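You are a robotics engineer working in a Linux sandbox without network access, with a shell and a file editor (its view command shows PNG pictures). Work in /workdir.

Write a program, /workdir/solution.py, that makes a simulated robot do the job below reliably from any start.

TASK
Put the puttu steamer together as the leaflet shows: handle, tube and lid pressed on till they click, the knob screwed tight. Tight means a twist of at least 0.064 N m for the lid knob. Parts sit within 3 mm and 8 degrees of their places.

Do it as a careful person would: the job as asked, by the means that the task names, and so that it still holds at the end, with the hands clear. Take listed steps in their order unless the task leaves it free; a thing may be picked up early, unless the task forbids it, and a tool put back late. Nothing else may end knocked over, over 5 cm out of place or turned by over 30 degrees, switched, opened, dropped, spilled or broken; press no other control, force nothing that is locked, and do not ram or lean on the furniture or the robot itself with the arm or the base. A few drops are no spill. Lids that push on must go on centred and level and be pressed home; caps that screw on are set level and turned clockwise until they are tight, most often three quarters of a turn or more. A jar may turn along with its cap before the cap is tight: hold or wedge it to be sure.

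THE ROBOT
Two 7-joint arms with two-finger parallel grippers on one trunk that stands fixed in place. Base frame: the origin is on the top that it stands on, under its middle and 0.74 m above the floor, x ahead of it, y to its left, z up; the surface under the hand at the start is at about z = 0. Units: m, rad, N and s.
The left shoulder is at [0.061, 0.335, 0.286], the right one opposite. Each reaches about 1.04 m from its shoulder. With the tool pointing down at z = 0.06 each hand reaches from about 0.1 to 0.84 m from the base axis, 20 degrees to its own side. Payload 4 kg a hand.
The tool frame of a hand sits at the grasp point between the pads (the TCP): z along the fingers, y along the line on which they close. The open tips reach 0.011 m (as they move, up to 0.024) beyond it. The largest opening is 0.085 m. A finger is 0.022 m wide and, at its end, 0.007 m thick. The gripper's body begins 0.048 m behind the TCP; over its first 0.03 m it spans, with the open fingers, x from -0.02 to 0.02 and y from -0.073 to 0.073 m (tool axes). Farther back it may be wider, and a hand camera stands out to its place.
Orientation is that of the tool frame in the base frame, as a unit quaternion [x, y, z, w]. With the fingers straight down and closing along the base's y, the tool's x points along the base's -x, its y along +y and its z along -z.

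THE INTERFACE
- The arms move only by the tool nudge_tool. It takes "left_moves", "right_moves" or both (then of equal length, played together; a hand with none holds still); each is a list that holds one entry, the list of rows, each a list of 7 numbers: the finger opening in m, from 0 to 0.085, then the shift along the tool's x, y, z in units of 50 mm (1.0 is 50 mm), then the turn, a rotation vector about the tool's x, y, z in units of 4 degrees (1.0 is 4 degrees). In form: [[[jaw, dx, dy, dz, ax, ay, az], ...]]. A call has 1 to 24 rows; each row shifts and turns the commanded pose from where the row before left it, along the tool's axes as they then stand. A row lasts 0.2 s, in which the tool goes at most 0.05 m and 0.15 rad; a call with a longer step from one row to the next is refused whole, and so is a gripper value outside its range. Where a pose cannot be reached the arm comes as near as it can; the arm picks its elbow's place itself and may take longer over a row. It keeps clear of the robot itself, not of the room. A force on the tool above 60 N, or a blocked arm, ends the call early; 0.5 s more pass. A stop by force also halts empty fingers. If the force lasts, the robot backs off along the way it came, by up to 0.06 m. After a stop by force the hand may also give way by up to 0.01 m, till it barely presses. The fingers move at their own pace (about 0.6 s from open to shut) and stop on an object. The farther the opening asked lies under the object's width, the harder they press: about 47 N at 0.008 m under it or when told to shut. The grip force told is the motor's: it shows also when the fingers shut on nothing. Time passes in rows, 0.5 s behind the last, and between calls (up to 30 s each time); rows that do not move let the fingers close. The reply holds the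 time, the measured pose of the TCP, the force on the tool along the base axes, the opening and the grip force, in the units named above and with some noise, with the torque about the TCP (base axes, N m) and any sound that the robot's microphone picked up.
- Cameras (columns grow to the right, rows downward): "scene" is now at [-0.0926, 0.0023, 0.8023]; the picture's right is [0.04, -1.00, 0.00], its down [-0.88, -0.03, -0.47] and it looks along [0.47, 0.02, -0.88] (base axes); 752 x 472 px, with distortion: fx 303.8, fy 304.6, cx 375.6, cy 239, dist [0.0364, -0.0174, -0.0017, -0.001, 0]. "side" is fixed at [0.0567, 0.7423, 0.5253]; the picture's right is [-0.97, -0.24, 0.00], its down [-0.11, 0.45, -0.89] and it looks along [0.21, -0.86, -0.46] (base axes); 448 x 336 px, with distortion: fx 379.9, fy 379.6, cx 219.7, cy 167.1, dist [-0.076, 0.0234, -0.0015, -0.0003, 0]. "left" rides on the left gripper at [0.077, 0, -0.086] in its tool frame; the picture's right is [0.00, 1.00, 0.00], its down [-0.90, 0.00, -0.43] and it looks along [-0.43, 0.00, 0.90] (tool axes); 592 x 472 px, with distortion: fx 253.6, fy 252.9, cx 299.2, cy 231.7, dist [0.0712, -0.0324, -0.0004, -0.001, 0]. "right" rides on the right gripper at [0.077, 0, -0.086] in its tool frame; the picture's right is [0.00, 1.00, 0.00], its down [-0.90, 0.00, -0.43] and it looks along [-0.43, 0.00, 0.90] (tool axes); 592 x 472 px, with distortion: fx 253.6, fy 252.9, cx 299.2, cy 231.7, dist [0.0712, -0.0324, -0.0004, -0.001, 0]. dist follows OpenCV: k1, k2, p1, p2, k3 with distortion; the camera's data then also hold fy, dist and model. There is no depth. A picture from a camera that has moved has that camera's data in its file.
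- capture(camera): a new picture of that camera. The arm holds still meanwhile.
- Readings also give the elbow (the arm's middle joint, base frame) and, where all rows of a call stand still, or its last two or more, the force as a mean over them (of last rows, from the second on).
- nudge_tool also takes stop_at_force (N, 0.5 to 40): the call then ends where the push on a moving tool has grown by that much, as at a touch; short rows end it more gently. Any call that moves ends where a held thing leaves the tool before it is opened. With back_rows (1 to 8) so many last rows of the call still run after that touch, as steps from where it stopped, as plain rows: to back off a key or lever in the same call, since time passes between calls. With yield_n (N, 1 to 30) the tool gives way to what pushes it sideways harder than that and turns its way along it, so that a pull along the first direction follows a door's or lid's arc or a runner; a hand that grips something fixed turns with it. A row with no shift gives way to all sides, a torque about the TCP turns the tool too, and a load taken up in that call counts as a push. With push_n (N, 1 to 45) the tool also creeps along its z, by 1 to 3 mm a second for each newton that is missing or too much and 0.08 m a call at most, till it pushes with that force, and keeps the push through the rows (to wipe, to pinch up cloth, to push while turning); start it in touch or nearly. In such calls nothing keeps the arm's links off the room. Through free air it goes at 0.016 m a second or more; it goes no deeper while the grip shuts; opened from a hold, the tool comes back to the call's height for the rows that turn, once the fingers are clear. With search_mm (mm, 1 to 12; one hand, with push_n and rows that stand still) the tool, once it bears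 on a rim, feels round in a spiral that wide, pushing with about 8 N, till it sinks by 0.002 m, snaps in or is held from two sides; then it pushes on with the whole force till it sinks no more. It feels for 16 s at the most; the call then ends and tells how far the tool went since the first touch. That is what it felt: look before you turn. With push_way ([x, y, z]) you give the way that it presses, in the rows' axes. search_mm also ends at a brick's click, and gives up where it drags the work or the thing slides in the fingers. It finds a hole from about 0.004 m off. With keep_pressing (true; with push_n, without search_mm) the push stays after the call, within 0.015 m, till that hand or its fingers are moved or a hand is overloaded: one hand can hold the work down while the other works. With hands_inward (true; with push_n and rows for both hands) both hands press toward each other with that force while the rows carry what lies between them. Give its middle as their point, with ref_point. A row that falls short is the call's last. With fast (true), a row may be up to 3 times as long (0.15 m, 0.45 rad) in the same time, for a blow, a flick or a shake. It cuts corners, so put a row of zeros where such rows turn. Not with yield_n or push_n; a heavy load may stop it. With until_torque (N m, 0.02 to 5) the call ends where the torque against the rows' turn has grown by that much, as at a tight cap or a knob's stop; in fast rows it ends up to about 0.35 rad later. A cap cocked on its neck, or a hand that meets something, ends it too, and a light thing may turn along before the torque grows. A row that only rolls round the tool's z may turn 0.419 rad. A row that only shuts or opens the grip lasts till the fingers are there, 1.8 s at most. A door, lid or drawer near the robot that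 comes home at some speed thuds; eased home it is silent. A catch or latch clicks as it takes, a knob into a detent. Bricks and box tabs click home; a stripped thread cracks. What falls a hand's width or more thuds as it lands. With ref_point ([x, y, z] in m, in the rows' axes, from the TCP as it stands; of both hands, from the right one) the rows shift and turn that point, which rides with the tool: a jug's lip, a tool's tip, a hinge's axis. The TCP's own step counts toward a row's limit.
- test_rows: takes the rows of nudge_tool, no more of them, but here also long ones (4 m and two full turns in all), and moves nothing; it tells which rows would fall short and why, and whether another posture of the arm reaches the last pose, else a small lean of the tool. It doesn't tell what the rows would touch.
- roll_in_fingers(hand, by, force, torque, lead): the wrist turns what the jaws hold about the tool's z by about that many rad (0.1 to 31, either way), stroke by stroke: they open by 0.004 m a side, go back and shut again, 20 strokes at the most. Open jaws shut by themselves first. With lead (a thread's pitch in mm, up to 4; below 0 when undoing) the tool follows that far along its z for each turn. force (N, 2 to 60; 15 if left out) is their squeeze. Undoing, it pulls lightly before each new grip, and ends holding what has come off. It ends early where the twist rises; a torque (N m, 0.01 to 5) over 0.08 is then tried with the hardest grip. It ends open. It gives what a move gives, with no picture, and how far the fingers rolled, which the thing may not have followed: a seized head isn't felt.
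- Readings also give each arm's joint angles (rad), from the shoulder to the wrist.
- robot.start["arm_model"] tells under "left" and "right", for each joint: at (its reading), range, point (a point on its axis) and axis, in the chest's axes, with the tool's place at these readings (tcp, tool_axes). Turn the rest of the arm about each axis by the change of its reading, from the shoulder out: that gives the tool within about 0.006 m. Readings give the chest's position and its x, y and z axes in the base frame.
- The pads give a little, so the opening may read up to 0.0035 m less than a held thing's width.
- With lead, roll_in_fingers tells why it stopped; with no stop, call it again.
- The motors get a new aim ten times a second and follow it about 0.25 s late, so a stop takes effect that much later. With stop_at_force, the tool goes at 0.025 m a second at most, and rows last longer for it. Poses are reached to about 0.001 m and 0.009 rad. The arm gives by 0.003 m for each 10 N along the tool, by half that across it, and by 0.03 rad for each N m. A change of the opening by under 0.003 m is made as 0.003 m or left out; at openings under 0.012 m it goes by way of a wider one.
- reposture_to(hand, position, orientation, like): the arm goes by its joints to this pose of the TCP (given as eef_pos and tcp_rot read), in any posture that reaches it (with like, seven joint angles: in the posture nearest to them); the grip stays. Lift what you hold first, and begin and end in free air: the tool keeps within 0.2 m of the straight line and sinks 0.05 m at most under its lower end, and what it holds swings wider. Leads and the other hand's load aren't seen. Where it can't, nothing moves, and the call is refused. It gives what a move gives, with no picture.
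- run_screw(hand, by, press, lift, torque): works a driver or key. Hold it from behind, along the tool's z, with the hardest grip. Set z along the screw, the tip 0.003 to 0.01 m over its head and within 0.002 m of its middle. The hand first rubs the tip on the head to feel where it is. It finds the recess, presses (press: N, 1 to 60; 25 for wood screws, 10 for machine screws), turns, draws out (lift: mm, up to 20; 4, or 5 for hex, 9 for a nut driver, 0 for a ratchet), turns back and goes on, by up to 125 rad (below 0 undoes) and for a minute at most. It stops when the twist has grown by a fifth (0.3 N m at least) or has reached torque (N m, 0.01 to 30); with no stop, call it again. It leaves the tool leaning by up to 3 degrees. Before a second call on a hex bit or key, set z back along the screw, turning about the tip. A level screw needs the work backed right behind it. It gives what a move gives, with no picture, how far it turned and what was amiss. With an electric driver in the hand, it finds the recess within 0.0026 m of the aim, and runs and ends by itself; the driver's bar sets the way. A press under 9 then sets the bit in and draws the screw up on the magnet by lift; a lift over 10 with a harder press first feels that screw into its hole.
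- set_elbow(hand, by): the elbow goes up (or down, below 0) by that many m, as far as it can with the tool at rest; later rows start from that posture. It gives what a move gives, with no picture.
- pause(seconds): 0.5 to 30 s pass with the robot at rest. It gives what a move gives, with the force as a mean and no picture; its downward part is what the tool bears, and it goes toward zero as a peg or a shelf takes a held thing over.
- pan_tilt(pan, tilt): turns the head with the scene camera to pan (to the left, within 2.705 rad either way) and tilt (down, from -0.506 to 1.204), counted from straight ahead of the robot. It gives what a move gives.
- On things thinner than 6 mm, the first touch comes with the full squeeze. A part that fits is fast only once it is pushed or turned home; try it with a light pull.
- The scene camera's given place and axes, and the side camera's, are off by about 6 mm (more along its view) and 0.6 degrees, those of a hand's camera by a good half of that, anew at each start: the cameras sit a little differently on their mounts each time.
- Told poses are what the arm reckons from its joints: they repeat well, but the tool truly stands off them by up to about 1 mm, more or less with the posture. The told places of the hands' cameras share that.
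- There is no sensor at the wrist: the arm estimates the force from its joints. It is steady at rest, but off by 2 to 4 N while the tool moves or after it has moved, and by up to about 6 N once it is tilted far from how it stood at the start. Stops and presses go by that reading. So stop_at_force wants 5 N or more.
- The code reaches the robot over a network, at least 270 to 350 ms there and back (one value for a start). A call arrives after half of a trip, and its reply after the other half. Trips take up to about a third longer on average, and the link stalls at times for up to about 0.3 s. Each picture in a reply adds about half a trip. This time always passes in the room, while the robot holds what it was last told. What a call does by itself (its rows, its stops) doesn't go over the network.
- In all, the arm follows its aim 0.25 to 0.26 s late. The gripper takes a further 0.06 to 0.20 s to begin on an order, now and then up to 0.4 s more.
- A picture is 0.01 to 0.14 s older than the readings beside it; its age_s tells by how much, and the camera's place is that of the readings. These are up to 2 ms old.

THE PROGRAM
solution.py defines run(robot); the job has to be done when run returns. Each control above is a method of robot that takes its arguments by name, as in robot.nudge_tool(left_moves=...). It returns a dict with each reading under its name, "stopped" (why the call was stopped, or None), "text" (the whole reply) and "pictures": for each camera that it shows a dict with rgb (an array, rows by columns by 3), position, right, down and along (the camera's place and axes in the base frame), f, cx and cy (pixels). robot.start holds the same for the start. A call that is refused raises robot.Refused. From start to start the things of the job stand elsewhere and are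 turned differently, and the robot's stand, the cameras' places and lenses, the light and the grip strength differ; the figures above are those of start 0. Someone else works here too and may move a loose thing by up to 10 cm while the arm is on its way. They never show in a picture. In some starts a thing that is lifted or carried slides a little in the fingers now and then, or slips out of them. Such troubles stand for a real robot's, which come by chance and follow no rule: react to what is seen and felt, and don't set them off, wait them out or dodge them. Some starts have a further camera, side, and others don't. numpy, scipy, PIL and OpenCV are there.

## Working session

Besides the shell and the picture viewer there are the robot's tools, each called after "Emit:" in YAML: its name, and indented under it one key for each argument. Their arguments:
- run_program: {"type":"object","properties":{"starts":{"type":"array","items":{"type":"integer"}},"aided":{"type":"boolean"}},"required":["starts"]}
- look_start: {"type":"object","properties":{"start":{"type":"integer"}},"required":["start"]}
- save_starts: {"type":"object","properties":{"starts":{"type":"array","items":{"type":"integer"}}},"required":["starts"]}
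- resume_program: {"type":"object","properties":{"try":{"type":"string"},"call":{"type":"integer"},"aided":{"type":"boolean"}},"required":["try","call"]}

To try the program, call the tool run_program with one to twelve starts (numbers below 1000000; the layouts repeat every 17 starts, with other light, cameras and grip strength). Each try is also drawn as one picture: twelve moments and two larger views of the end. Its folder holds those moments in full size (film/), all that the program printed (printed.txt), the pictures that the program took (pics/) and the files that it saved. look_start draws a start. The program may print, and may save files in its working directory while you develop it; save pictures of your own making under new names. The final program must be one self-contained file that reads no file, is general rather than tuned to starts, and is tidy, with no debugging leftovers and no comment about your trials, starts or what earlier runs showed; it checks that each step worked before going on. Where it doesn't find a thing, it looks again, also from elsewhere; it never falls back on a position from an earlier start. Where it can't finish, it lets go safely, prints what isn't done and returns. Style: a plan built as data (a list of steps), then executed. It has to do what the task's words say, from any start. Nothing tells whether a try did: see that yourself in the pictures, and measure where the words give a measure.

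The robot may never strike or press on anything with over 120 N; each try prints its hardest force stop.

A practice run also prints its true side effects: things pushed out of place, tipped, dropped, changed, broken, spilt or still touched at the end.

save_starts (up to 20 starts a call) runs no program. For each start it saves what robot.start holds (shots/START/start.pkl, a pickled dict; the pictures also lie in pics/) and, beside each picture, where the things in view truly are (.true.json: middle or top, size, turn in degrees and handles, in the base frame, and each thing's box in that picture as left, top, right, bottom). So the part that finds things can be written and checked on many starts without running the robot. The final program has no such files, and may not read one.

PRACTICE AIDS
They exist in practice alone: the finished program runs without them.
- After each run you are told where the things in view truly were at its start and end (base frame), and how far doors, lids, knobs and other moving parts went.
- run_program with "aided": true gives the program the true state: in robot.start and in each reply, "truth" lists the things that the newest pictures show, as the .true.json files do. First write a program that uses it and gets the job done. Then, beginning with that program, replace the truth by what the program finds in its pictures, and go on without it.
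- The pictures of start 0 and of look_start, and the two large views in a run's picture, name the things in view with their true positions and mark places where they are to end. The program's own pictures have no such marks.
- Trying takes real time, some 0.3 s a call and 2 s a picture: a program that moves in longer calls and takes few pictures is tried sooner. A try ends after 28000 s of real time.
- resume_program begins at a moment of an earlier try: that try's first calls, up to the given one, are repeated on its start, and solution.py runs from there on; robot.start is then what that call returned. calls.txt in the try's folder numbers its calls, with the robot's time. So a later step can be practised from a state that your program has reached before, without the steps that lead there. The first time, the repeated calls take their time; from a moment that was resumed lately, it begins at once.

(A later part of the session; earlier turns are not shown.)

View /tmp/m.png

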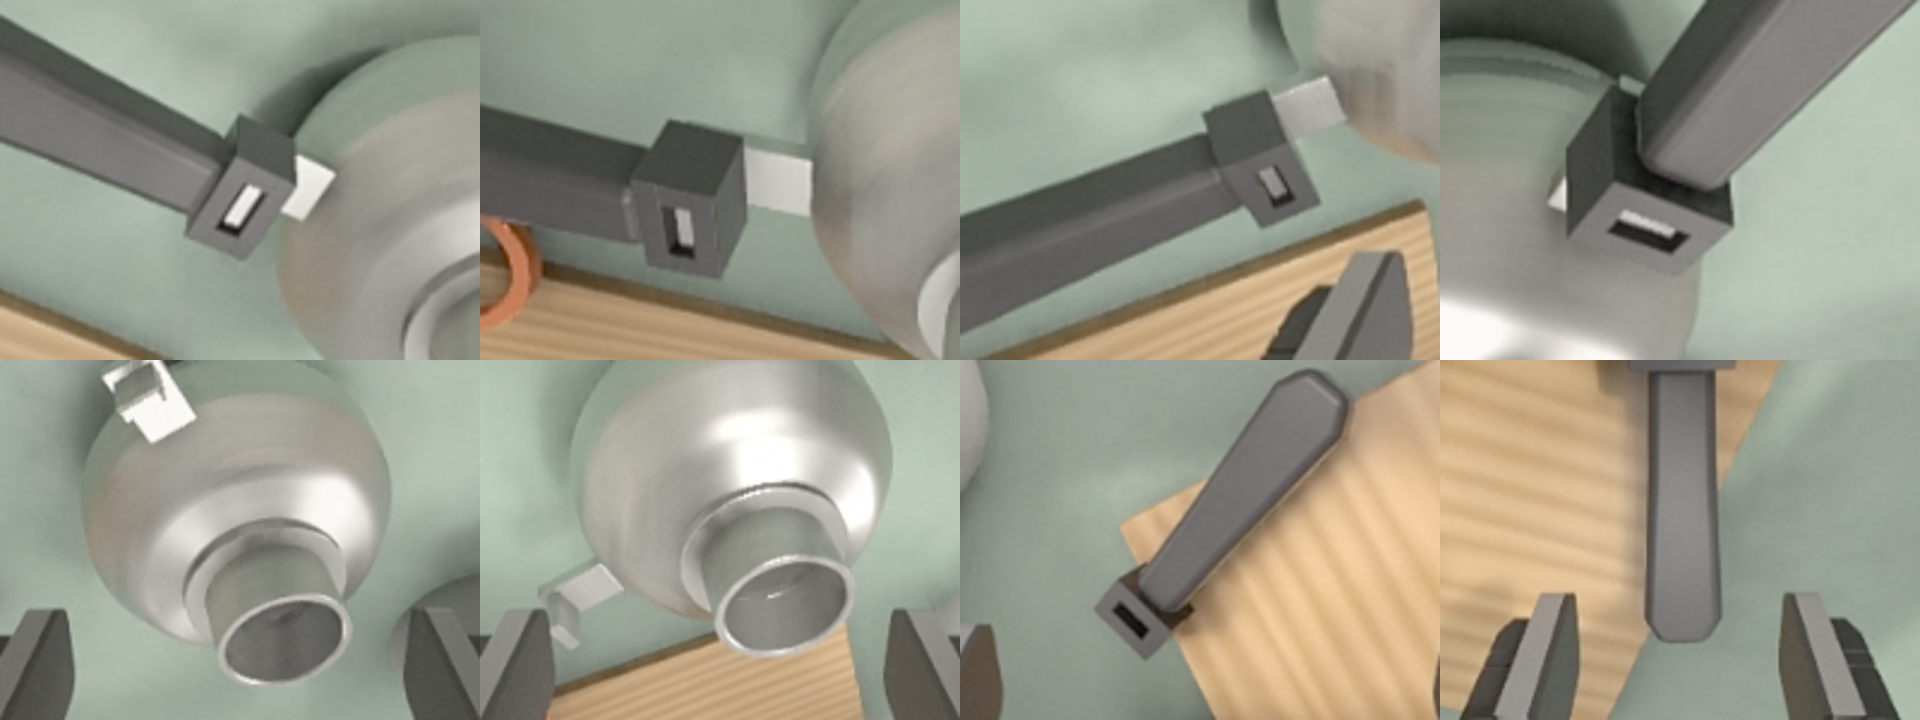

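```bash
cd /workdir; cat src/i_fit.py src/j_search.py; cat /tmp/cal2.txt /tmp/cal2b.txt
```

```text
# ---------------------------------------------------------------- fitting shapes to the edges in pictures

LOOSE = np.array([0.02] * 3 + [0.4] * 3)
UPRIGHT = np.array([0.02, 0.02, 0.2 * MM, 0.1 * DEG, 0.1 * DEG, 0.4])
SLIDING = np.array([0.02, 0.02, 0.02, 0.1 * DEG, 0.1 * DEG, 0.4])
UNMOVED = np.array([2 * MM, 2 * MM, 0.2 * MM, 0.1 * DEG, 0.1 * DEG, 0.2 * DEG])
GRIPPED = np.array([4 * MM, 0.3 * MM, 4 * MM, 0.2 * DEG, 8 * DEG, 0.3 * DEG])
SHAKE = np.array([0.4 * MM] * 3 + [0.1 * DEG] * 3)
MOUNTING = np.array([4 * MM] * 3 + [0.6 * DEG] * 3)

Edges = namedtuple("Edges", "points ways spacing")
Trace = namedtuple("Trace", "points slopes misses clarity")


class Body:
    """A shape at a supposed pose, with how far it may be off (shifts, then turns, along the given axes)."""

    def __init__(self, shape, T, spread=LOOSE, axes=np.eye(3)):
        self.shape, self.T, self.spread, self.axes = shape, T, spread, axes
        self.moved = np.zeros(6)
        self.evidence, self.support, self.weakest, self.likeness, self.lead = 0.0, 0.0, 0.0, 1.0, np.inf

    centre = property(lambda self: apply(self.T, self.shape.centre))
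    likely = property(lambda self: self.support > 0.22 and self.likeness > 0.25)
    steady = property(lambda self: self.likely and self.weakest > 0.17)
    plain = property(lambda self: self.support > 0.3 and self.weakest > 0.18 and self.likeness > 0.25)
    sure = property(lambda self: self.plain and self.support > 0.4)

    def shift(self, step):
        middle = pose(self.centre, self.axes)
        self.T = middle @ twist(step) @ inverse(middle) @ self.T
        self.moved = self.moved + step

    def edges(self, view, others):
        """The edges that this view should show, in the shape's own axes."""
        eye = apply(inverse(self.T), view.eye)
        pixel = length(eye - self.shape.centre) / view.focal[0]
        pitch = MM * 1.5 ** np.ceil(np.log(max(2.5 * pixel, self.shape.radius / 40) / MM) / np.log(1.5))
        points, ways, normals = self.shape.edges(eye, pitch)
        keep = np.flatnonzero(~self.shape.hides(points + 0.5 * MM * normals, eye))
        keep = keep[view.shows(apply(self.T, points[keep]))]
        for shape, T in others:
            back = inverse(T)
            keep = keep[~shape.hides(apply(back @ self.T, points[keep] + 0.7 * MM * normals[keep]), apply(back, view.eye))]
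        return Edges(points[keep], ways[keep], pitch / pixel)


def trace(view, camera, T, edges, reach):
    """Pair each edge point with an edge of the picture within reach (pixels), measured across it."""
    points, ways = apply(T, edges.points), edges.ways @ T[:3, :3].T
    pixels = view.project(points, camera)
    along = view.project(points + 0.1 * MM * ways, camera) - pixels
    across = unit(along[:, ::-1] * (-1, 1))
    slopes = np.column_stack([np.sum((view.project(points + 0.1 * MM * axis, camera) - pixels) * across, 1)
                              for axis in np.eye(3)]) / (0.1 * MM)
    steps = np.arange(-reach - 1, reach + 1.1, 0.5)
    line = pixels[:, None] + across[:, None] * steps[:, None]
    colours = sum(view.sample(view.image, line + k * unit(along)[:, None], cv2.INTER_CUBIC, cv2.BORDER_REPLICATE)
                  for k in (-1, 0, 1)) / 3
    change = length(colours[:, 2:] - colours[:, :-2]) / view.contrast
    before, here, after = change[:, :-2], change[:, 1:-1], change[:, 2:]
    peaks = (here >= before) & (here > after) & (here > 0.25)
    merit = peaks * np.sqrt(np.minimum(here, 3)) * np.exp(-2 * (steps[2:-2] / reach) ** 2)
    best = np.arange(len(points)), merit.argmax(1)
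    a, b, c = before[best], here[best], after[best]
    misses = steps[2:-2][best[1]] + 0.25 * (a - c) / np.minimum(a - 2 * b + c, -1e-6)
    seen_side_on = np.minimum(length(along) / (0.1 * MM) / np.maximum(length(slopes), 1e-6), 1)
    return Trace(points, slopes, misses * peaks[best], np.minimum(b, 1) * peaks[best] * seen_side_on)


def leverage(t, centre, axes):
    """How far the traced points cross their edges for shifts along these axes and turns about the centre."""
    return np.c_[t.slopes @ axes, np.cross(t.points - centre, t.slopes) @ axes]


def fit(bodies, views, others=(), reaches=(6, 5, 4, 3, 2, 2), calibrate=False):
    """Move the bodies (and, to calibrate, the cameras' mounts) till their edges lie on the pictures' edges."""
    cameras = sorted({view.camera for view in views}) if calibrate else []
    first_shake, first_mount = len(bodies), len(bodies) + len(views)
    spread = np.array([body.spread for body in bodies] + [SHAKE] * len(views) + [MOUNTING] * len(cameras))
    shakes, pairs = np.zeros((len(views), 6)), list(itertools.product(range(len(bodies)), range(len(views))))
    for turn_number, reach in enumerate(reaches):
        if turn_number % 3 == 0:
            edges = {(i, j): bodies[i].edges(views[j], [*others, *((b.shape, b.T) for b in bodies if b is not bodies[i])])
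                     for i, j in pairs}
            edges = {pair: found for pair, found in edges.items() if len(found.points)}
        if not edges:
            return
        traces, rows = [], []
        for (i, j), found in edges.items():
            camera = views[j].pose @ twist(shakes[j])
            traces.append(t := trace(views[j], camera, bodies[i].T, found, reach))
            rows.append(J := np.zeros((len(t.points), len(spread), 6)))
            J[:, i] = leverage(t, bodies[i].centre, bodies[i].axes)
            J[:, first_shake + j] = -leverage(t, camera[:3, 3], camera[:3, :3])
            if calibrate:
                J[:, first_mount + cameras.index(views[j].camera)] = J[:, first_shake + j]
        J = np.vstack(rows).reshape(-1, spread.size) * spread.ravel()
        misses, clarity = (np.concatenate([getattr(t, name) for t in traces]) for name in ("misses", "clarity"))
        mounts = [untwist(views[0].mounts[camera]) for camera in cameras]
        so_far = (np.vstack([*(body.moved for body in bodies), *shakes, *mounts]) / spread).ravel()
        step = np.zeros(spread.size)
        for width in np.geomspace(reach, max(reach / 4, 0.5), 5):
            weights = clarity / (1 + ((misses - J @ step) / width) ** 2) ** 2
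            stiffness = (J.T * weights) @ J + np.eye(spread.size)
            step = np.linalg.solve(stiffness, J.T @ (weights * misses) - so_far)
        hits = clarity * np.exp(-((misses - J @ step) / 0.7) ** 2)
        step = step.reshape(-1, 6) * spread
        for body, d in zip(bodies, step):
            body.shift(d)
        shakes += step[first_shake:first_mount]
        for camera, d in zip(cameras, step[first_mount:]):
            views[0].mounts[camera] = views[0].mounts[camera] @ twist(d)
    hits = dict(zip(edges, np.split(hits, np.cumsum([len(t.points) for t in traces]))))
    for i, body in enumerate(bodies):
        mine = [(hits[i, j], edges[i, j].spacing) for j in range(len(views)) if (i, j) in edges]
        body.support = sum(h.sum() for h, _ in mine) / max(sum(len(h) for h, _ in mine), 20)
        body.weakest = min((h.mean() for h, _ in mine if len(h) > 25), default=body.support)
        body.evidence = sum((h - 0.3).sum() * spacing for h, spacing in mine)


def strongest(bodies):
    return max(bodies, key=lambda body: body.evidence)


def best_fit(bodies, views, others=()):
    """Of several guesses at one thing, the one that ends up fitting best."""
    for body in bodies:
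        fit([body], views, others)
    return strongest(bodies)


def polished(body, views, others=(), patience=8):
    """A fitted body, refitted from nudged poses for as long as that helps."""
    nudge = np.minimum(body.spread, 2.5 * MM * np.repeat([1, 1.5 / body.shape.radius], 3))
    dice, idle = np.random.default_rng(0), 0
    while idle < patience:
        trial = copy.copy(body)
        trial.shift(dice.normal(0, nudge))
        fit([trial], views, others)
        idle = 0 if trial.evidence > body.evidence + 3 + 0.02 * abs(body.evidence) else idle + 1
        body = strongest([body, trial])
    return body


# ---------------------------------------------------------------- finding things in pictures

def measure_table(room, view):
    """Set the table's bounds from where its green ends in the scene camera's picture."""
    xs, ys = np.arange(0, 1.0, 5 * MM), np.arange(-1.1, 1.1, 5 * MM)
    grid = np.stack([*np.meshgrid(xs, ys, indexing="ij"), np.zeros((len(xs), len(ys)))], -1)
    green = np.uint8(view.sample(view.finishes["table"] * view.unmasked, view.project(grid)) > 0.5)
    _, labels, sizes, _ = cv2.connectedComponentsWithStats(cv2.morphologyEx(green, cv2.MORPH_OPEN, np.ones((5, 5))))
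    green = (labels > 0) & (sizes[labels, cv2.CC_STAT_AREA] > 400)
    if green.sum() < 8000:
        raise Trouble("the table does not show")
    room.back = xs[green.sum(1) > 25].max() - 0.01
    room.right, room.left = ys[green.sum(0) > 12][[0, -1]] + (0.01, -0.01)


def rivals(name, other):
    """Whether two things can look alike in colour."""
    return any({FINISHES[name], FINISHES[other]} <= alike for alike in ({"steel", "black"}, {"orange", "brown"}))


def likeness(body, finish, views, others):
    """How much what shows of a body has the colour of this finish."""
    points, values = apply(body.T, body.shape.skin(2 * MM)), []
    for view in views:
        seen = points[view.shows(points)]
        for shape, T in [(body.shape, body.T), *others]:
            seen = seen[~shape.hides(apply(inverse(T), seen + MM * unit(view.eye - seen)), apply(inverse(T), view.eye))]
        if len(seen):
            values.extend(view.sample(view.finishes[finish], view.project(seen)[None])[0])
    return np.mean(values) if values else 0.0


def tell_from_neck(name, body, views, room):
    """Rate a body by what tells it from the pot's own neck: the ring by its colour, the disc by its stem."""
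    if name == "ring":
        body.likeness = likeness(body, FINISHES[name], views, room.solids(but=(name,)))
    if name == "disc":
        fit([stem := Body(STEM, body.T, UNMOVED / 10)], views, room.solids(but=(name, "pot")), (2,))
        body.likeness = stem.support


class Window:
    """A square of one view around a place, facing the camera, to be compared with a shape's silhouettes."""

    CELLS = 15

    def __init__(self, view, layer, centre, radius, reach):
        self.eye, self.cell = view.eye, radius / self.CELLS
        self.axes, self.depth = frame(centre - self.eye, view.pose[:3, 0]), length(centre - self.eye)
        self.inner = int(self.CELLS / np.sqrt(max(1 - (radius / self.depth) ** 2, 0.3))) + 4
        self.slide = int(1.2 * reach / self.cell) + 3
        steps = (np.arange(4 * (self.inner + self.slide) + 2) / 2 - 0.25 - self.inner - self.slide) * self.cell
        plane = centre + np.stack(np.meshgrid(steps, steps), -1) @ self.axes[:, :2].T
        fine = view.sample(layer, view.project(plane))
        self.vote, self.say = cv2.split(cv2.resize(fine, None, fx=0.5, fy=0.5, interpolation=cv2.INTER_AREA))
        self.weight = min(1, radius * view.focal[0] / self.depth / 20)

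    def cells(self, points):
        p = (points - self.eye) @ self.axes
        return p[..., :2] * (self.depth / self.cell) / np.maximum(p[..., 2:], 0.01)

    def compare(self, skin, centre, places):
        """The vote for the shape with this skin if moved from the centre to each place, and how much of it shows."""
        side = 2 * self.inner + 1
        dots = np.clip(np.round(self.cells(skin + centre) - self.cells(centre) + self.inner), 0, side - 1).astype(int)
        inside = np.zeros((side, side), np.float32)
        inside[dots[:, 1], dots[:, 0]] = 1
        inside = cv2.morphologyEx(inside, cv2.MORPH_CLOSE, np.ones((3, 3)))
        halo = cv2.dilate(inside, cv2.getStructuringElement(cv2.MORPH_ELLIPSE, (7, 7))) - inside
        inside, halo = inside / inside.sum(), 0.8 * halo / max(halo.sum(), 1)
        maps = np.dstack([cv2.matchTemplate(self.vote, inside - halo, cv2.TM_CCORR),
                          cv2.matchTemplate(self.say, inside, cv2.TM_CCORR)])
        return self.weight * View.sample(maps, self.cells(places) + self.slide)


class Search:
    """The search for one thing in some views: by its colour, then by its silhouette, then by its edges."""

    def __init__(self, room, name, views, shunned=()):
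        self.room, self.name, self.views, self.shape = room, name, views, room.shape(name)
        self.shunned = np.reshape(shunned, (-1, 3))
        self.known = room.things(but=(name, "board") if name != "board" else ())
        self.others, self.spread = room.solids(but=(name,)), UPRIGHT if name in STANDING else LOOSE
        self.layers = [self.clues(view) for view in views]

    def clues(self, view):
        """Two layers: where the view shows the thing's colour, and where it can tell."""
        usable = view.unmasked * view.within(*(self.room.bounds + [(0.1, 0.02), (-0.02, -0.02)]))
        for other, shape, T in self.known:
            if other in STANDING or self.name == "board" or rivals(self.name, other):
                usable = usable * (1 - view.cover(shape, T))
        parts = [self.name, *(self.room.mounted if self.name == "pot" else ())]
        return np.dstack([usable * np.max([view.finishes[FINISHES[part]] for part in parts], 0), usable])

    def vacant(self, places):
        """Which places neither other things nor earlier misses rule out."""
        free = (length(places[..., None, :2] - self.shunned[:, :2]) > 0.035).all(-1)
        for _, shape, T in () if self.name == "board" else self.known:
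            free &= shape.distance(apply(inverse(T), places)) > 9 * MM
        return free

    def spots(self, height, count=5):
        """The places at this height over the table where most of the thing's colour shows."""
        cell, size = 4 * MM, self.shape.radius
        axes = [np.arange(low, high, cell) for low, high in self.room.bounds.T]
        grid = np.stack(np.meshgrid(*axes, [height], indexing="ij"), -1)[:, :, 0]
        vote, say = np.moveaxis(sum(view.sample(layer, view.project(grid))
                                    for view, layer in zip(self.views, self.layers)), -1, 0)
        share = cv2.GaussianBlur(vote / (say + 0.5), (0, 0), 0.5 * size / cell)
        found = []
        while len(found) < count and share.max() > 0.03:
            found.append(grid[np.unravel_index(share.argmax(), share.shape)])
            share[length(grid - found[-1]) < max(1.5 * size, 0.04)] = 0
        return found

    def mirrors(self, T):
        return self.name == "tube" and abs(T[2, 2]) > 0.9

    def poses(self, centre, reach, aloft=False):
        """(Score, pose) for each way of lying at its best place near the centre, the best first."""
        shape = self.shape
        windows = [Window(view, layer, centre, shape.radius, reach) for view, layer in zip(self.views, self.layers)]
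        windows = [window for window in windows if window.say.mean() > 0.05]
        steps = np.arange(-reach, reach + 1e-6, max(shape.radius / Window.CELLS / 1.5, reach / 20))
        lifts = steps[::3] if aloft else (0,) if self.name in STANDING else (0, 5 * MM, 10 * MM)
        offsets = np.stack(np.meshgrid(steps, steps, lifts, indexing="ij"), -1).reshape(len(steps), -1, 3)
        vacant = aloft or self.vacant(centre + offsets)
        points, found = shape.skin(round(shape.radius / 11, 4)) - shape.centre, []
        for R in WAYS_TO_LIE[self.name] if windows else ():
            skin = points @ R.T
            rest = centre if aloft else np.r_[centre[:2], -skin[:, 2].min()]
            if self.mirrors(R):
                skin = MOUTH - shape.centre
            vote, say = np.moveaxis(sum(window.compare(skin, rest, rest + offsets) for window in windows), -1, 0)
            score = vacant * vote / (say + 0.3 * max(window.weight for window in windows))
            best = np.unravel_index(score.argmax(), score.shape)
            found.append((score[best], pose(rest + offsets[best] - R @ shape.centre, R)))
        return sorted(found, key=lambda pair: -pair[0])

    def guesses(self, place, aloft, many):
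        """Bodies fitted from the unlike poses whose silhouettes suit a place best."""
        count, apart = ((36, 5) if self.name == "pot" else (10, 12)) if many else (3, 30)
        options, chosen = self.poses(place, 0.25 * self.shape.radius, aloft), []
        for score, T in options:
            if len(chosen) < count and score > max(0.12, options[0][0] - 0.2) and all(
                    swerve(self.name, T, other) > apart * DEG for _, other in chosen):
                chosen.append((score, T))
        return [self.fitted(T, score) for score, T in chosen]

    def fitted(self, T, likeness):
        """A body fitted from this pose, at first without tilting it."""
        body = Body(self.shape, T, np.minimum(self.spread, SLIDING))
        fit([body], self.views, self.others, (7, 5, 4))
        body.spread, body.likeness = self.spread, 0.4 if self.mirrors(T) else likeness
        fit([body], self.views, self.others, (4, 3, 2, 2))
        return body

    def refined(self, bodies):
        """The best of these bodies and of its turned-over twins after polishing, with its lead over unlike ones."""
        bodies = sorted(bodies, key=lambda body: -body.evidence)[:3]
        bodies = [polished(body, self.views, self.others, 3) for body in bodies]
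        best, middle = strongest(bodies), pose(self.shape.points.mean(0))
        for roll in (90, 180, 270) if self.name == "handle" else () if self.name in ("pot", *EITHER_WAY) else (180,):
            twin = self.fitted(best.T @ middle @ turn(X, roll * DEG) @ inverse(middle), best.likeness)
            bodies.append(polished(twin, self.views, self.others, 3))
        best = polished(strongest(bodies), self.views, self.others)
        best.lead = min((best.evidence - body.evidence for body in bodies
                         if swerve(self.name, body.T, best.T) > 25 * DEG), default=np.inf)
        return best

    def floats(self, body):
        """Whether a body hangs in the air with nothing near that could bear it."""
        points = apply(body.T, self.shape.points)
        return points[:, 2].min() > 0.025 and all(shape.distance(apply(inverse(T), points)).min() > 0.01
                                                  for shape, T in self.others)

    def find(self, near=None, reach=0.03, aloft=False):
        """The thing as it roughly fits the views, near a place or anywhere on the table; None if it does not show."""
        reach, bodies = max(reach, 0.6 * self.shape.radius), []
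        heights = [min(self.shape.centre[2], 0.05) + 8 * MM] + [MOUTH[0, 2]] * (self.name == "tube")
        for places in map(self.spots, heights) if near is None else [[near]]:
            rough = [found[0] for place in places if (found := self.poses(place, reach, aloft))]
            rough.sort(key=lambda pair: -pair[0])
            bodies += [strongest(guesses) for score, T in rough[:3] if score > rough[0][0] - 0.15
                       and (guesses := self.guesses(apply(T, self.shape.centre), aloft, False))]
        if near is not None and self.name in self.room.poses and (known := self.fitted(self.room.poses[self.name], 1)).sure:
            bodies = [strongest([known, *bodies])]
        return max(bodies, key=lambda body: body.support + body.likeness, default=None)

    def measure(self, near=None, aloft=False):
        """As find, but with the care that close views deserve."""
        if body := self.find(near, 0.04, aloft):
            body = self.refined([body, *self.guesses(body.centre, aloft, True)])
            if aloft:
                tell_from_neck(self.name, body, self.views, self.room)
            if self.floats(body):
                body.likeness = 0
        return body
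037_start54 False  e0 [27. 11.] e [ 0.  -0.1] yaw-0.2 scene7 boards 2 hands 16.6mm 2.01deg cpu41
037_start68 True  e0 [ 3. 29.] e [-0.1  0.4] yaw-0.4 scene2 boards 2 hands 0.3mm 0.03deg cpu39
```

```bash
cd /workdir; cat src/h_view.py src/f_room.py; cat dev/spy.py
```

```text
# ---------------------------------------------------------------- pictures

class View:
    """A picture with its camera's data and the robot's balls as they then stood."""

    def __init__(self, picture, camera, told, mounts, balls):
        self.camera, self.told, self.mounts = camera, told, mounts
        self.image = cv2.GaussianBlur(picture["rgb"].astype(np.float32), (0, 0), 0.6)
        self.size = np.array(self.image.shape[1::-1])
        self.focal = np.array([picture["f"], picture.get("fy", picture["f"])])
        self.centre = np.array([picture["cx"], picture["cy"]])
        self.lens = np.array(picture.get("dist", np.zeros(5)), float)
        self.balls = balls[length(balls[:, :3] - apply(told, -5 * MM * Z)) > balls[:, 3] + 16 * MM]

    pose = property(lambda self: self.told @ self.mounts[self.camera])
    eye = property(lambda self: self.pose[:3, 3])

    def project(self, points, camera=None):
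        """The pixels of these points; those far outside the field of view get pixels outside the picture."""
        p = apply(inverse(self.pose if camera is None else camera), points)
        x, y = np.moveaxis(p[..., :2] / np.maximum(p[..., 2:], 1e-4), -1, 0)
        r = np.minimum(x * x + y * y, 2.5)
        k1, k2, p1, p2, k3 = self.lens
        gain = 1 + r * (k1 + r * (k2 + r * k3))
        x, y = np.clip(x, -2, 2), np.clip(y, -2, 2)
        bent = (x * gain + 2 * p1 * x * y + p2 * (r + 2 * x * x), y * gain + p1 * (r + 2 * y * y) + 2 * p2 * x * y)
        return np.stack(bent, -1) * self.focal + self.centre

    def rays(self, pixels):
        K = np.array([[self.focal[0], 0, self.centre[0]], [0, self.focal[1], self.centre[1]], [0, 0, 1]])
        flat = cv2.undistortPoints(np.array(pixels, float).reshape(-1, 1, 2), K, self.lens).reshape(-1, 2)
        return unit(np.c_[flat, np.ones(len(flat))] @ self.pose[:3, :3].T)

    def onto(self, pixels, height):
        """Where the rays through these pixels meet a level plane."""
        rays = self.rays(pixels)
        return self.eye + rays * (height - self.eye[2]) / np.minimum(rays[:, 2:], -0.02)

    def shows(self, points, border=4):
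        """Which points are in the picture and not behind the robot."""
        pixels = self.project(points)
        inside = ((pixels > border) & (pixels < self.size - 1 - border)).all(-1)
        return inside & ~screened(points, self.eye, self.balls)

    @staticmethod
    def sample(layer, pixels, way=cv2.INTER_LINEAR, border=cv2.BORDER_CONSTANT):
        return cv2.remap(layer, np.ascontiguousarray(pixels, np.float32), None, way, borderMode=border)

    def contrast(self):
        """The change of colour from pixel to pixel that makes a clear edge."""
        grain = np.median(length(np.diff(self.image[::4], axis=1)))
        return max(0.1 * np.percentile(self.image[::4, ::4], 70), 5 * grain)

    def spread_out(self, measure):
        """A layer over the whole picture, from a measure taken at every third pixel."""
        pixels = np.stack(np.meshgrid(*(np.arange(1, side + 1, 3) for side in self.size)), -1)
        coarse = np.float32(measure(pixels.reshape(-1, 2))).reshape(pixels.shape[:2])
        return cv2.resize(coarse, None, fx=3, fy=3)[:self.size[1], :self.size[0]]

    def unmasked(self):
        """One where the picture shows something other than the robot."""
        offsets = self.balls[:, :3] - self.eye
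        cones = np.cos(np.arcsin(np.minimum((self.balls[:, 3] + 3 * MM) / length(offsets), 0.9)) + 0.015)
        axes = np.float32(unit(offsets) / cones[:, None]).T
        return self.spread_out(lambda pixels: (np.float32(self.rays(pixels)) @ axes).max(1) < 1)

    def within(self, low, high):
        """One where the picture looks onto the table's plane between two corners."""
        def inside(pixels):
            places = self.onto(pixels, 0)[:, :2]
            return ((places > low) & (places < high)).all(1)
        return self.spread_out(inside)

    def cover(self, shape, T):
        """One inside the rough outline of a shape."""
        layer = np.zeros(self.size[::-1], np.float32)
        for corners in shape.corners:
            hull = cv2.convexHull(np.int32(np.round(self.project(apply(T, corners)))))
            cv2.fillConvexPoly(layer, hull, 1)
            cv2.polylines(layer, [hull], True, 1, 4)
        return layer

    def finishes(self):
        """For each finish, how much each pixel looks like it; the table's green sets the white balance."""
        red, green, blue = np.moveaxis(np.log(cv2.GaussianBlur(self.image, (0, 0), 0.6) + 4), -1, 0)
        pink, warm, light = (red + blue) / 2 - green, (red - blue) / 2, (red + green + blue) / 3
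        table = (self.unmasked * self.within((0, -0.55), (0.65, 0.6)) > 0.9) & (warm < 0.15)
        table = table & (pink < np.percentile(pink[table], 10) + 0.04) if table.sum() > 500 else pink < -0.08
        pink, warm, light = (layer - np.median(layer[table]) if table.any() else layer for layer in (pink, warm, light))
        cool, grey, red = 1 - ramp(warm, 0.13, 0.2), ramp(pink, 0.04, 0.09), pink + warm
        brown = (1 - cool) * ramp(red - 0.3 * light, 0.5, 0.62)
        ground = (1 - cool * grey) * (1 - brown) * self.unmasked
        shade = blurred(ground * light, 24) + 0.02 * np.average(light, weights=ground + 1e-6)
        light = light - shade / (blurred(ground, 24) + 0.02)
        orange = ramp(red + 0.25 * np.minimum(light, 0), 0.46, 0.58)
        found = {"table": cool * (1 - grey), "orange": orange, "brown": brown * (1 - 0.4 * orange),
                 "board": (1 - cool) * (1 - brown) * ramp(light, -1.0, -0.6), "paper": cool * grey,
                 "steel": cool * grey * (0.5 + 0.5 * ramp(light, -0.7, -0.3)),
                 "black": np.maximum(cool * grey * (0.5 + 0.5 * ramp(-light, 0.0, 0.35)),
                                     ramp(-light, 0.8, 1.2) * (1 - ramp(red, 0.38, 0.48)))}
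        return {name: np.float32(layer) for name, layer in found.items()}


def ramp(x, low, high):
    return np.clip((x - low) / (high - low), 0, 1)


def blurred(layer, width):
    small = cv2.resize(np.float32(layer), None, fx=0.25, fy=0.25, interpolation=cv2.INTER_AREA)
    return cv2.resize(cv2.GaussianBlur(small, (0, 0), width / 4), layer.shape[::-1])


def screened(points, eye, balls, margin=1.5 * MM):
    """Which points have one of the balls between them and the eye."""
    centres, way = balls[:, :3] - eye, points - eye
    along = np.clip(unit(way) @ centres.T, 0, length(way)[:, None])
    off = np.sum(centres ** 2, 1) - 2 * along * (unit(way) @ centres.T) + along ** 2
    return (off < (balls[:, 3] + margin) ** 2).any(1)


# ---------------------------------------------------------------- what is known of the room

class Trouble(Exception):
    """Something went wrong that a fresh attempt may mend."""


class Misheld(Trouble):
    """The held part cannot go to its place as it sits in the fingers."""


class OutOfReach(Trouble):
    """An arm did not get as far as it was sent."""


class Crowded(Trouble):
    """A part lies where no hand can get at it."""


class Room:
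    """The table's bounds and the poses of what stands on it."""

    DEPTH, SHELF_DEPTH, SHELF_HEIGHT = 0.8, 0.37, 0.77

    def __init__(self):
        self.back, self.right, self.left = 0.62, -0.55, 0.6
        self.boards = []
        self.poses = {}
        self.mounted = {}
        self.steamer = SHAPES["pot"]

    bounds = property(lambda self: np.array([(self.back - self.DEPTH, self.right), (self.back, self.left)]))

    def mount(self, name, place):
        """Count a part to the steamer, at a place in the pot's axes, or (with None) no longer."""
        self.poses.pop(name, None)
        self.mounted.pop(name, None)
        if place is not None:
            self.mounted[name] = place
        self.steamer = Shape(SHAPES["pot"], *(Moved(SHAPES[n], T) for n, T in self.mounted.items()))

    def note(self, name, T):
        """Take a better pose of a thing; a round part keeps its turn about its own axis, which does not show."""
        old = self.poses[name][:3, :3]
        self.poses[name] = pose(T[:3, 3], swing(old[:, 2], T[:3, 2]) @ old) if name in ROUND else T

    def mount_if_on(self, name, T):
        """Count a part to the steamer if at this pose it is on its way home; tells whether it is."""
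        seat, (x, y, z) = SEATS[name], (inverse(self.seat(name, 0)) @ T)[:3, 3]
        if np.hypot(x, y) < 3 * MM and swerve(name, T, self.poses["pot"]) < 10 * DEG and seat.home - 4 * MM < z < seat.on:
            self.mount(name, pose((seat.out, 0, seat.home if z < seat.home + 2.5 * MM else z)))
        return name in self.mounted

    def loosen(self, name):
        T = self.poses["pot"] @ self.mounted[name]
        self.mount(name, None)
        self.poses[name] = T

    def shape(self, name):
        return self.steamer if name == "pot" else SHAPES[name]

    def things(self, but=()):
        named = [*self.poses.items(), *(("board", T) for T in self.boards)]
        return [(name, self.shape(name), T) for name, T in named if name not in but]

    def solids(self, but=()):
        """The shapes and poses of the things that may hide a part."""
        return [(shape, T) for _, shape, T in self.things((*but, "board", "leaflet"))]

    def centre(self, name):
        return apply(self.poses[name], self.shape(name).centre)

    def dots(self, name):
        """A thing's skin as balls without a radius."""
        points = apply(self.poses[name], self.shape(name).points)
        return np.c_[points, np.zeros(len(points))]

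    def seat(self, name, height):
        """The pose of a part on the line along which it goes on, at a height over the table."""
        return self.poses["pot"] @ pose((SEATS[name].out, 0, height))

    def clearance(self, balls, but=(), floor=0.0):
        """How far each ball is from the table, the walls, the wall shelf and the things (0.05 m at most)."""
        (x, y, z), r = np.moveaxis(balls[..., :3], -1, 0), balls[..., 3]
        shelf = np.maximum(self.back - self.SHELF_DEPTH - x, self.SHELF_HEIGHT - z)
        d = np.minimum.reduce([z - floor, self.back - x, y - self.right, self.left - y, shelf]) - r
        for name, shape, T in self.things(but):
            near = length(balls[..., :3] - apply(T, shape.centre)) - r < shape.radius + 0.05
            if near.any():
                off = shape.distance(apply(inverse(T), balls[near][:, :3])) - r[near]
                d[near] = np.minimum(d[near], off - (10 * MM if name == "leaflet" else 0))
        return np.minimum(d, 0.05)


def apart(balls, others):
    """How far each ball is from the other balls (0.05 m at most)."""
    def gaps(a, b):
        return cdist(a[:, :3], b[:, :3]) - a[:, 3:] - b[:, 3]

    flat, (hulls, groups) = balls.reshape(-1, 4), bundles(others)
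    near, d = gaps(flat, hulls) < 0.05, np.full(len(flat), 0.05)
    for k in np.flatnonzero(near.any(0)):
        d[near[:, k]] = np.minimum(d[near[:, k]], gaps(flat[near[:, k]], others[groups == k]).min(1))
    return d.reshape(balls.shape[:-1])


# ==== practice logging only ====
import pickle, time, traceback
KEY={'pot':'puttu pot','handle':'pot handle','ring':'gasket ring','disc':'steam disc','tube':'puttu tube','sleeve':'wooden grip sleeve','lid':'tube lid','knob':'lid knob','leaflet':'puttu steamer leaflet'}
np.set_printoptions(precision=1,suppress=True,linewidth=200)
class S:
    n=0;t=0;truth={};views=[];snaps=[];depth=0;job=None;log=open('log.txt','w');replies=[];stop=None
def L(*a):
    S.log.write(f'{S.n:3d} {S.t:4.0f} '+' '*S.depth+' '.join(str(x) for x in a)+'\n');S.log.flush()
class Proxy:
    def __init__(p,r):
        p.r=r;p.Refused=r.Refused;p.start=r.start;p.note(r.start)
    def note(p,r):
        for t in r.get('truth') or []:
            for k,n in KEY.items():
                if n==t['name']: S.truth[k]=dict(t,at=S.n)
        S.t=r.get('time_s',S.t)
    def __getattr__(p,name):
        def f(**k):
            S.n+=1
            try: r=getattr(p.r,name)(**k)
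            except p.Refused as e: L('REFUSED',name,str(e)[:200]);raise
            p.note(r);S.replies.append((S.n,name,k,{a:b for a,b in r.items() if a not in('pictures','truth')}))
            extra={a:b for a,b in r.items() if not a.startswith(('left_','right_','chest','head','text','truth','pictures','time_s')) and b and 'joints allow' not in a and 'so far' not in a}
            opts={a:b for a,b in k.items() if a in('stop_at_force','push_n','search_mm','by')}
            if extra or opts:
                h=k.get('hand') or ('left' if 'left_moves' in k else 'right')
                L(' >',name,h,opts,f"z {r[h+'_eef_pos'][2]*1e3:.1f} F",np.array(r[h+'_ft_force']),f"w {r[h+'_gripper_width']*1e3:.1f}",str(extra)[:420]) if h+'_eef_pos' in r else L(name,extra)
            return r
        return f
def err(name,T):
    t=S.truth.get(name)
    if not t: return ''
    if name=='pot':
        yaw=t['yaw']*DEG;c=np.array(t['centre'])-0.0115*heading(yaw)
        return f"e{(T[:2,3]-c[:2])*1e3} yaw{wrap(np.arctan2(T[1,0],T[0,0])-yaw)/DEG:+.1f}"+('' if t['at']>=S.n-1 else '(old)')
    return f"e{(apply(T,SHAPES[name].centre)-t['centre'])*1e3} tilt {angle_between(T[:3,2],Z)/DEG:.1f}/{t['tilt']:.1f}"+('' if t['at']>=S.n-1 else '(old)')
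def bname(b): return next((k for k,s in SHAPES.items() if s is b.shape),'pot')
def bdesc(b):
    if b is None: return 'None'
    n=bname(b);return f"{n} s{b.support:.2f} w{b.weakest:.2f} l{b.likeness:.2f} ev{b.evidence:.0f} lead{min(b.lead,999):.0f} @{b.centre*1e3} "+(err(n,b.T) if n in KEY and n!='leaflet' else '')
_view=Cameras.view
def view(self,picture,camera):
    v=_view(self,picture,camera);v.index=len(S.views)
    S.views.append(dict(n=S.n,camera=camera,told=v.told,balls=np.float32(v.balls),picture={k:x for k,x in picture.items() if k!='rgb'},truth=dict(S.truth)));return v
Cameras.view=view
def pack(a):
    if isinstance(a,View): return ('view',a.index)
    if isinstance(a,Arm): return ('arm',a.hand)
    if isinstance(a,(list,tuple)) and a and isinstance(a[0],View): return ('views',[v.index for v in a])
    return tuple(a) if isinstance(a,tuple) else a
def state():
    j=S.job;r=j.room
    return dict(n=S.n,poses=dict(r.poses),mounted=dict(r.mounted),boards=list(r.boards),table=(r.back,r.right,r.left),mounts=dict(j.eyes.mounts),truth=dict(S.truth),
        readings={k:v for k,v in j.rig.readings.items() if k not in('pictures','truth')},loads=[a.load and (a.load.name,a.load.place,tuple(a.load.grasp)) for a in j.rig.arms])
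def wrapm(cls,name,after=None,snap=False,show=True):
    f=getattr(cls,name)
    def g(self,*a,**k):
        if snap: S.snaps.append(dict(state(),what=name,args=[pack(x) for x in a],kw=k,extra=(self.name,pack(self.views),self.shunned) if cls is Search else None))
        tag=f'#{len(S.snaps)-1}' if snap else ''
        if show: L(name,tag,*[x for x in a if isinstance(x,str)],*[x.hand for x in a if isinstance(x,Arm)],f'cpu{time.process_time():.0f}')
        S.depth+=1
        try: r=f(self,*a,**k)
        except Trouble as e:
            if not getattr(e,'told',0): L('!! TROUBLE',e);e.told=1
            raise
        finally: S.depth-=1
        if after: after(self,r,tag,*a,**k)
        return r
    setattr(cls,name,g)
_fit=fit;last=[]
def fit(bodies,views,*a,**k):
    _fit(bodies,views,*a,**k);last[:]=bodies
    if S.showfit: L('.',' | '.join(bdesc(b) for b in bodies if bname(b)!='board'),len(views))
S.showfit=False
def loud(cls,name):
    f=getattr(cls,name)
    def g(*a,**k):
        old,S.showfit=S.showfit,True
        try: return f(*a,**k)
        finally: S.showfit=old
    setattr(cls,name,g)
def quiet(f):
    def g(*a,**k):
        old,S.showfit=S.showfit,False
        try: return f(*a,**k)
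        finally: S.showfit=old
    return g
best_fit=quiet(best_fit)
for m in ('fitted','refined'): setattr(Search,m,quiet(getattr(Search,m)))
for m in ('gauge','confirm','examine','calibrate'): loud(Eyes,m)
_find=Search.find
wrapm(Search,'find',lambda s,r,tag,*a,**k:s.name!='board' and L('find',tag,s.name,len(s.views),'->',bdesc(r)),True,False)
_spied=Search.find;_measure=Search.measure
def measure(self,*a,**k):
    Search.find=_find
    try: return _measure(self,*a,**k)
    finally: Search.find=_spied
Search.measure=measure
wrapm(Search,'measure',lambda s,r,tag,*a,**k:L('meas',tag,s.name,len(s.views),'->',bdesc(r)),True,False)
for m in ('gauge','confirm'): wrapm(Eyes,m,None,True)
wrapm(Eyes,'examine',lambda s,r,tag,name,*a:L(' =',r,s.room.mounted[name][:3,3]*1e3 if r else ''),True)
wrapm(Eyes,"stirs",lambda s,r,*a:L(" =",r),True);wrapm(Eyes,"mistaken",lambda s,r,*a:r and L(" MISTAKEN"),False,False)
wrapm(Eyes,'calibrate',lambda s,r,*a:L('mounts',*[(c,untwist(T)*np.r_[[1e3]*3,[1/DEG]*3]) for c,T in s.mounts.items()]))
for m in ('locate','inspect','roam'): wrapm(Eyes,m)
wrapm(Hands,'close_on',lambda s,r,tag,arm,grasp,T:L(f'  held {arm.hand} w{arm.width*1e3:.1f}/{grasp.width*1e3:.1f} lean{angle_between(grasp.tool[:3,2],-Z)/DEG:.0f} tilt{angle_between(arm.tool[:3,2],-Z)/DEG:.0f} off',untwist(inverse(T@grasp.tool)@arm.tool)[:3]*1e3),False,False)
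for m in ('hand_over','set_down'): wrapm(Hands,m)
wrapm(Hands,'choose',None,True,False)
wrapm(Job,'roomy_turn',lambda s,r,tag:L('turn',round(r/DEG)),False,False)
for m in ('recover','engage'): wrapm(Job,m)
_move=Arm.move
def move(self,goal,*a,**k):
    t=self.tool;r=_move(self,goal,*a,**k)
    if 'until_torque' in k: L('stroke',round(gap(t,self.tool)[1],2),r,np.round(self.q[2:],2).tolist())
    return r
Arm.move=move
for m in ('lift_and_press','press_on_top'): wrapm(Job,m)
ATTEMPTS=6
_carry=carry_out
def carry_out(job,step):
    S.job=job;L('=====',step.text,f'cpu{time.process_time():.0f}');return _carry(job,step)
_print=print
def print(*a,**k):
    L('PRINT',*a);_print(*a,**k)
_run=run
def run(robot):
    try: _run(Proxy(robot))
    except Exception: L(traceback.format_exc());raise
    finally: import resource;L('rss',resource.getrusage(0).ru_maxrss//1024,'cpu',time.process_time());pickle.dump(dict(views=S.views,snaps=S.snaps,replies=S.replies,start={k:v for k,v in robot.start.items() if k!='pictures'}),open('spy.pkl','wb'))
```

```bash
cd /workdir; cat runs/041_start73/pics/099_right.json; echo; cat dev/data.py; cat src/e_hand.py | head -60; ls runs/041_start73; cat /tmp/cal2.txt /tmp/cal2b.txt
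```

```text
{"position": [0.1616, -0.128, 0.2053], "right": [0.4482, 0.8105, -0.3772], "down": [0.8939, -0.4075, 0.1866], "along": [-0.0025, -0.4208, -0.9071], "f": 253.6, "cx": 299.2, "cy": 231.7, "fy": 252.9, "dist": [0.0712, -0.0324, -0.0004, -0.001, 0], "model": "radial", "age_s": 0.082}
import sys,glob,pickle,json,time,types
src=''.join(open(f).read() for f in sorted(glob.glob('/workdir/src/*.py')))
open('/tmp/all.py','w').write(src);exec(compile(src,'/tmp/all.py','exec'))
sys.path.insert(0,'/workdir/dev');from sheet import sheet,label
np.set_printoptions(precision=2,suppress=True,linewidth=200)
KEY={'pot':'puttu pot','handle':'pot handle','ring':'gasket ring','disc':'steam disc','tube':'puttu tube','sleeve':'wooden grip sleeve','lid':'tube lid','knob':'lid knob','leaflet':'puttu steamer leaflet'}
class Data:
    def __init__(d,folder,pat='[0-9]*.pkl'):
        d.n=int(folder.split('start')[-1]);d.start=pickle.load(open(f'/workdir/shots/{d.n%17}/start.pkl','rb'))
        d.room=Room();d.rig=Rig(types.SimpleNamespace(start=d.start),d.room);d.eyes=Eyes(d.rig);d.views=[]
        for f in sorted(glob.glob(f'{folder}/{pat}')):
            r=pickle.load(open(f,'rb'));d.rig.readings.update(r['state']);
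            (c,p),=r['pictures'].items();v=d.eyes.view(p,c);v.rgb=p['rgb'];v.tag=r.get('tag');v.name=f"{d.n}/{f.split('/')[-1][:-4]}";v.state=r['state']
            v.truth={k:t for t in r.get('truth',[]) for k,n in KEY.items() if n==t['name']};v.boards=[t for t in r.get('truth',[]) if 'board' in t['name']]
            v.tool=None if c=='scene' else d.rig.arms[HANDS.index(c)].tool
            d.views.append(v)
    def tagged(d,*tags): return [v for v in d.views if v.tag in tags]
def draw(v,bodies,size=220,others=(),centre=None,half=None,gamma=0.8):
    pts=[]
    for b in bodies:
        e=b.edges(v,others)
        if len(e.points): pts.append(v.project(apply(b.T,e.points)))
    uv=np.vstack(pts) if pts else np.array([[299.,232]])
    c=(uv.min(0)+uv.max(0))/2 if centre is None else centre;h=max(np.ptp(uv,axis=0))/2+10 if half is None else half;k=size/2/h
    im=cv2.warpAffine(v.rgb,np.array([[k,0,size/2-k*c[0]],[0,k,size/2-k*c[1]]]),(size,size),flags=cv2.INTER_CUBIC);im=(255*(im/255)**gamma).astype(np.uint8)
    for p,col in zip(pts,[(0,255,0),(255,0,255),(0,255,255)]*5):
        for u in p: cv2.circle(im,tuple(np.round(((u-c)*k+size/2)*16).astype(int)),10,col,-1,cv2.LINE_AA,4)
    return label(im,v.name)
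def pot_truth(t):
    yaw=t['yaw']*DEG;return pose(np.array(t['centre'])*(1,1,0)-0.0115*heading(yaw))@turn(Z,yaw)
def calibrated(folder):
    d=Data(folder)
    for v in d.views:
        if v.tool is not None: v.told=v.tool@LENS
    b=Body(SHAPES['pot'],pot_truth(d.views[0].truth['pot']),UPRIGHT);fit([b],d.tagged('pot','survey','scene'),reaches=(12,10,8,6,5,4,3,2,2),calibrate=True);d.pot=b.T
    return d
def truth_guesses(name,t):
    c=np.array(t['centre']);tilt=t['tilt']*DEG;yaw=t['yaw']*DEG
    if name=='handle': Rs=[rotation(heading(a)*tilt)@rotation(Z*yaw) for a in (np.arange(8)*45*DEG if tilt>2*DEG else [0])]
    else: Rs=[rotation(heading(a)*tilt) for a in (np.arange(18)*20*DEG if 2*DEG<tilt<178*DEG else [0])]
    return [pose(c-R@SHAPES[name].centre,R) for R in Rs]


# ---------------------------------------------------------------- the robot's bulk, as balls (x, y, z, radius)

WIDEST = 0.085
LENS = pose((0.077, 0, -0.086), frame((-0.43, 0, 0.90), Y))


def beads(a, b, count):
    return np.linspace(a, b, count, dtype=float)


def fingertip(opening):
    """How far the fingertips reach beyond the TCP at this opening."""
    return np.sqrt(0.06 ** 2 - (opening / 2 - 0.005) ** 2) - 0.0358


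@functools.cache
def hand_balls(opening):
    """The gripper with its camera and the wrist's last link, in the tool's axes."""
    s, tip = opening / 2 / MM, fingertip(opening) / MM
    swung = np.arctan2(tip + 32, s - 5) - np.arctan2(43, 37.5)
    knee = (30.6 + 31.7 * np.cos(swung - 0.12), -83 + 31.7 * np.sin(swung - 0.12))
    finger = [[(x, s + y, tip, 0) for x in (-11, -5.5, 0, 5.5, 11) for y in (0, 7)]]
    for x in (-7.5, 0, 7.5):
        finger.append(beads((x, s + 3.5, tip - 3.5, 3.5), (x, s + 3.5, tip - 33, 3.5), 6))
    for side in (-1, 1):
        finger += [beads((2 * side, s + 7, tip - 21, 6), (5 * side, s + 15, tip - 44, 9), 3),
                   beads((13 * side, s + 8, tip - 45, 7), (13 * side, 13, -72, 7), 5),
                   beads((7 * side, s + 25, tip - 51, 8), (7 * side, *knee, 9), 5)]
    finger = np.vstack(finger)
    body = [[(x, y, -67, 15) for x in (-14, 14) for y in (-14, 0, 14)],
            [(0, y, -80, 23) for y in (-22, 22)], beads((0, 0, -100, 41), (0, 0, -255, 42), 6),
            [(-44, y, z, 15) for y in (-8, 8) for z in (-86, -104)], beads((40, 0, -102, 9), (65, 0, -102, 9), 3),
            beads((80, 0, -93, 19), (86, 0, -105, 19), 2), [(54, y, -146, 21) for y in (-32, -11, 11, 32)]]
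    return np.vstack([finger, finger * (1, -1, 1, 1), *body]) * MM


def arm_balls(joints):
    """The upper arm and the forearm, from the joints' places of each posture."""
    shoulder, elbow, wrist = joints[:, 1, None], joints[:, 3, None], joints[:, 5, None]
    centres = np.concatenate([shoulder + np.linspace(0.2, 1, 7)[:, None] * (elbow - shoulder),
                              elbow + np.linspace(1 / 6, 1, 6)[:, None] * (wrist - elbow)], 1)
    radii = np.array([66, 66, 62, 62, 62, 66, 68, 62, 55, 48, 46, 54, 58]) * MM
    return np.concatenate([centres, np.broadcast_to(radii[:, None], (len(joints), len(radii), 1))], 2)


def carried(tools, balls):
    """Balls given in the tool's axes, for each of the tool's poses."""
    centres = balls[:, :3] @ tools[:, :3, :3].transpose(0, 2, 1) + tools[:, None, :3, 3]
    return np.concatenate([centres, np.broadcast_to(balls[:, 3:], (len(tools), len(balls), 1))], 2)


def bundles(balls):
    """Larger balls that each hold a group of neighbours, and the group of each given ball."""
    return split_up(np.ascontiguousarray(balls).tobytes())


@functools.lru_cache(64)
def split_up(data):
calls.txt
film
film.png
pics
printed.txt
solution.py
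037_start54 False  e0 [27. 11.] e [ 0.  -0.1] yaw-0.2 scene7 boards 2 hands 16.6mm 2.01deg cpu41
037_start68 True  e0 [ 3. 29.] e [-0.1  0.4] yaw-0.4 scene2 boards 2 hands 0.3mm 0.03deg cpu39
```

```bash
cd /workdir; ps aux | grep caltest | head; cat /tmp/cal2.txt /tmp/cal2b.txt; for i in 69 70 71 72 73 74 75 76 77 78 79 80; do echo -n "$i: "; ls runs/041_start$i/pics | grep png | sed 's/.png//;s/_left/L/;s/_right/R/;s/_scene/S/;s/_side/D/' | sort -n | head -42 | tr '\n' ' '; echo; done
```

```text
agent     5903  0.0  0.0   4320  2668 ?        S    23:00   0:00 grep caltest
037_start54 False  e0 [27. 11.] e [ 0.  -0.1] yaw-0.2 scene7 boards 2 hands 16.6mm 2.01deg cpu41
037_start68 True  e0 [ 3. 29.] e [-0.1  0.4] yaw-0.4 scene2 boards 2 hands 0.3mm 0.03deg cpu39
69: 000D 000L 000R 000S 003S 006S 007S 008S 011L 015L 027L 031L 039R 046R 054R 058R 066S 071R 075R 083R 096R 102L 105L 106R 111L 112R 118L 119R 125R 135L 160R 163R 168L 173L 179L 190L 197R 200L 201R 205L 206R 211L 
70: 000D 000L 000R 000S 003S 016S 018S 019S 020S 025L 032L 040L 045L 051R 058R 066R 069R 077S 084R 095R 100R 105R 108R 114R 124R 130L 133L 134R 139L 140R 146L 147R 159L 170R 187R 194R 201L 205L 211L 219L 228R 231L 
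71: 000D 000L 000R 000S 003S 006S 007S 008S 011L 016L 027L 032L 040R 047R 051R 058R 063S 067R 071R 080R 090R 095L 098L 099R 104L 105R 112L 113R 122L 134R 153R 160R 168L 173L 178L 187L 193R 196L 197R 201L 202R 207L 
72: 000D 000L 000R 000S 003S 006S 007S 008S 011L 015L 026L 029L 037R 044R 050R 057R 063S 071R 084R 089R 093R 096R 103R 121L 122R 126L 127R 142L 146R 150L 151R 155L 156R 163L 164R 173R 186L 208R 212R 217R 220R 223R 
73: 000D 000L 000R 000S 003S 006S 007S 008S 016L 022L 029L 033L 043R 050R 058R 063R 070S 078L 088L 092L 099R 104R 117L 133L 134R 138L 139R 155R 159L 162L 163R 170L 171R 176L 177R 185R 196L 219L 227L 230L 233L 240L 
74: 000D 000L 000R 000S 003S 006S 007S 008S 011L 017L 028L 033L 041L 051L 059R 065R 073R 077R 085S 090R 095R 109L 125L 126R 130L 131R 143R 146L 150L 151R 155L 156R 163L 164R 172R 184L 210R 213R 217R 220R 225R 236L 
75: 000D 000L 000R 000S 003S 006S 007S 008S 011L 021L 025L 031L 042R 049R 058R 065R 071S 075R 078R 089L 098L 104R 107L 108R 113L 114R 120L 121R 128L 139R 164L 167L 171L 175L 181L 191L 197R 201L 202R 206L 207R 211L 
76: 000D 000L 000R 000S 003S 006S 007S 008S 011L 018L 024L 033L 042R 049R 055R 062R 068S 072S 074S 075S 076S 080L 087L 094L 099L 105R 111R 116R 122R 129S 133S 135S 136S 137S 141L 147L 154L 158L 164R 169R 175R 180R 
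77: 000D 000L 000R 000S 003S 006S 007S 008S 011L 015L 029L 035L 044R 051R 059R 067R 072S 081L 092L 097L 104L 114L 118L 125R 128R 136R 149R 153L 156L 158R 162L 163R 169L 170R 182L 195R 217L 221L 226L 232L 238L 246L 
78: 000D 000L 000R 000S 003S 006S 007S 008S 011L 015L 020L 028L 036R 042R 052R 060R 068S 076R 086R 090R 096R 100R 111L 121L 128R 131L 132R 137L 138R 144L 145R 152L 162R 183R 187R 195L 202L 211R 219R 225L 228L 229R 
79: 000D 000L 000R 000S 003S 006S 007S 008S 011L 015L 021L 029L 037R 044R 052R 056R 064S 072R 082R 086R 091R 095R 107L 119L 124R 128L 129R 133L 134R 141L 142R 153R 164L 185R 189R 196L 200L 207L 217L 221R 225L 226R 
80: 000D 000L 000R 000S 003S 006S 007S 008S 011L 015L 027L 030L 039R 046R 054R 060R 067S 072R 077R 085L 098L 104R 107L 108R 113L 114R 118L 119R 124L 125R 131L 132R 144L 159R 183L 187L 191L 196L 206R 215R 221L 224L 
```

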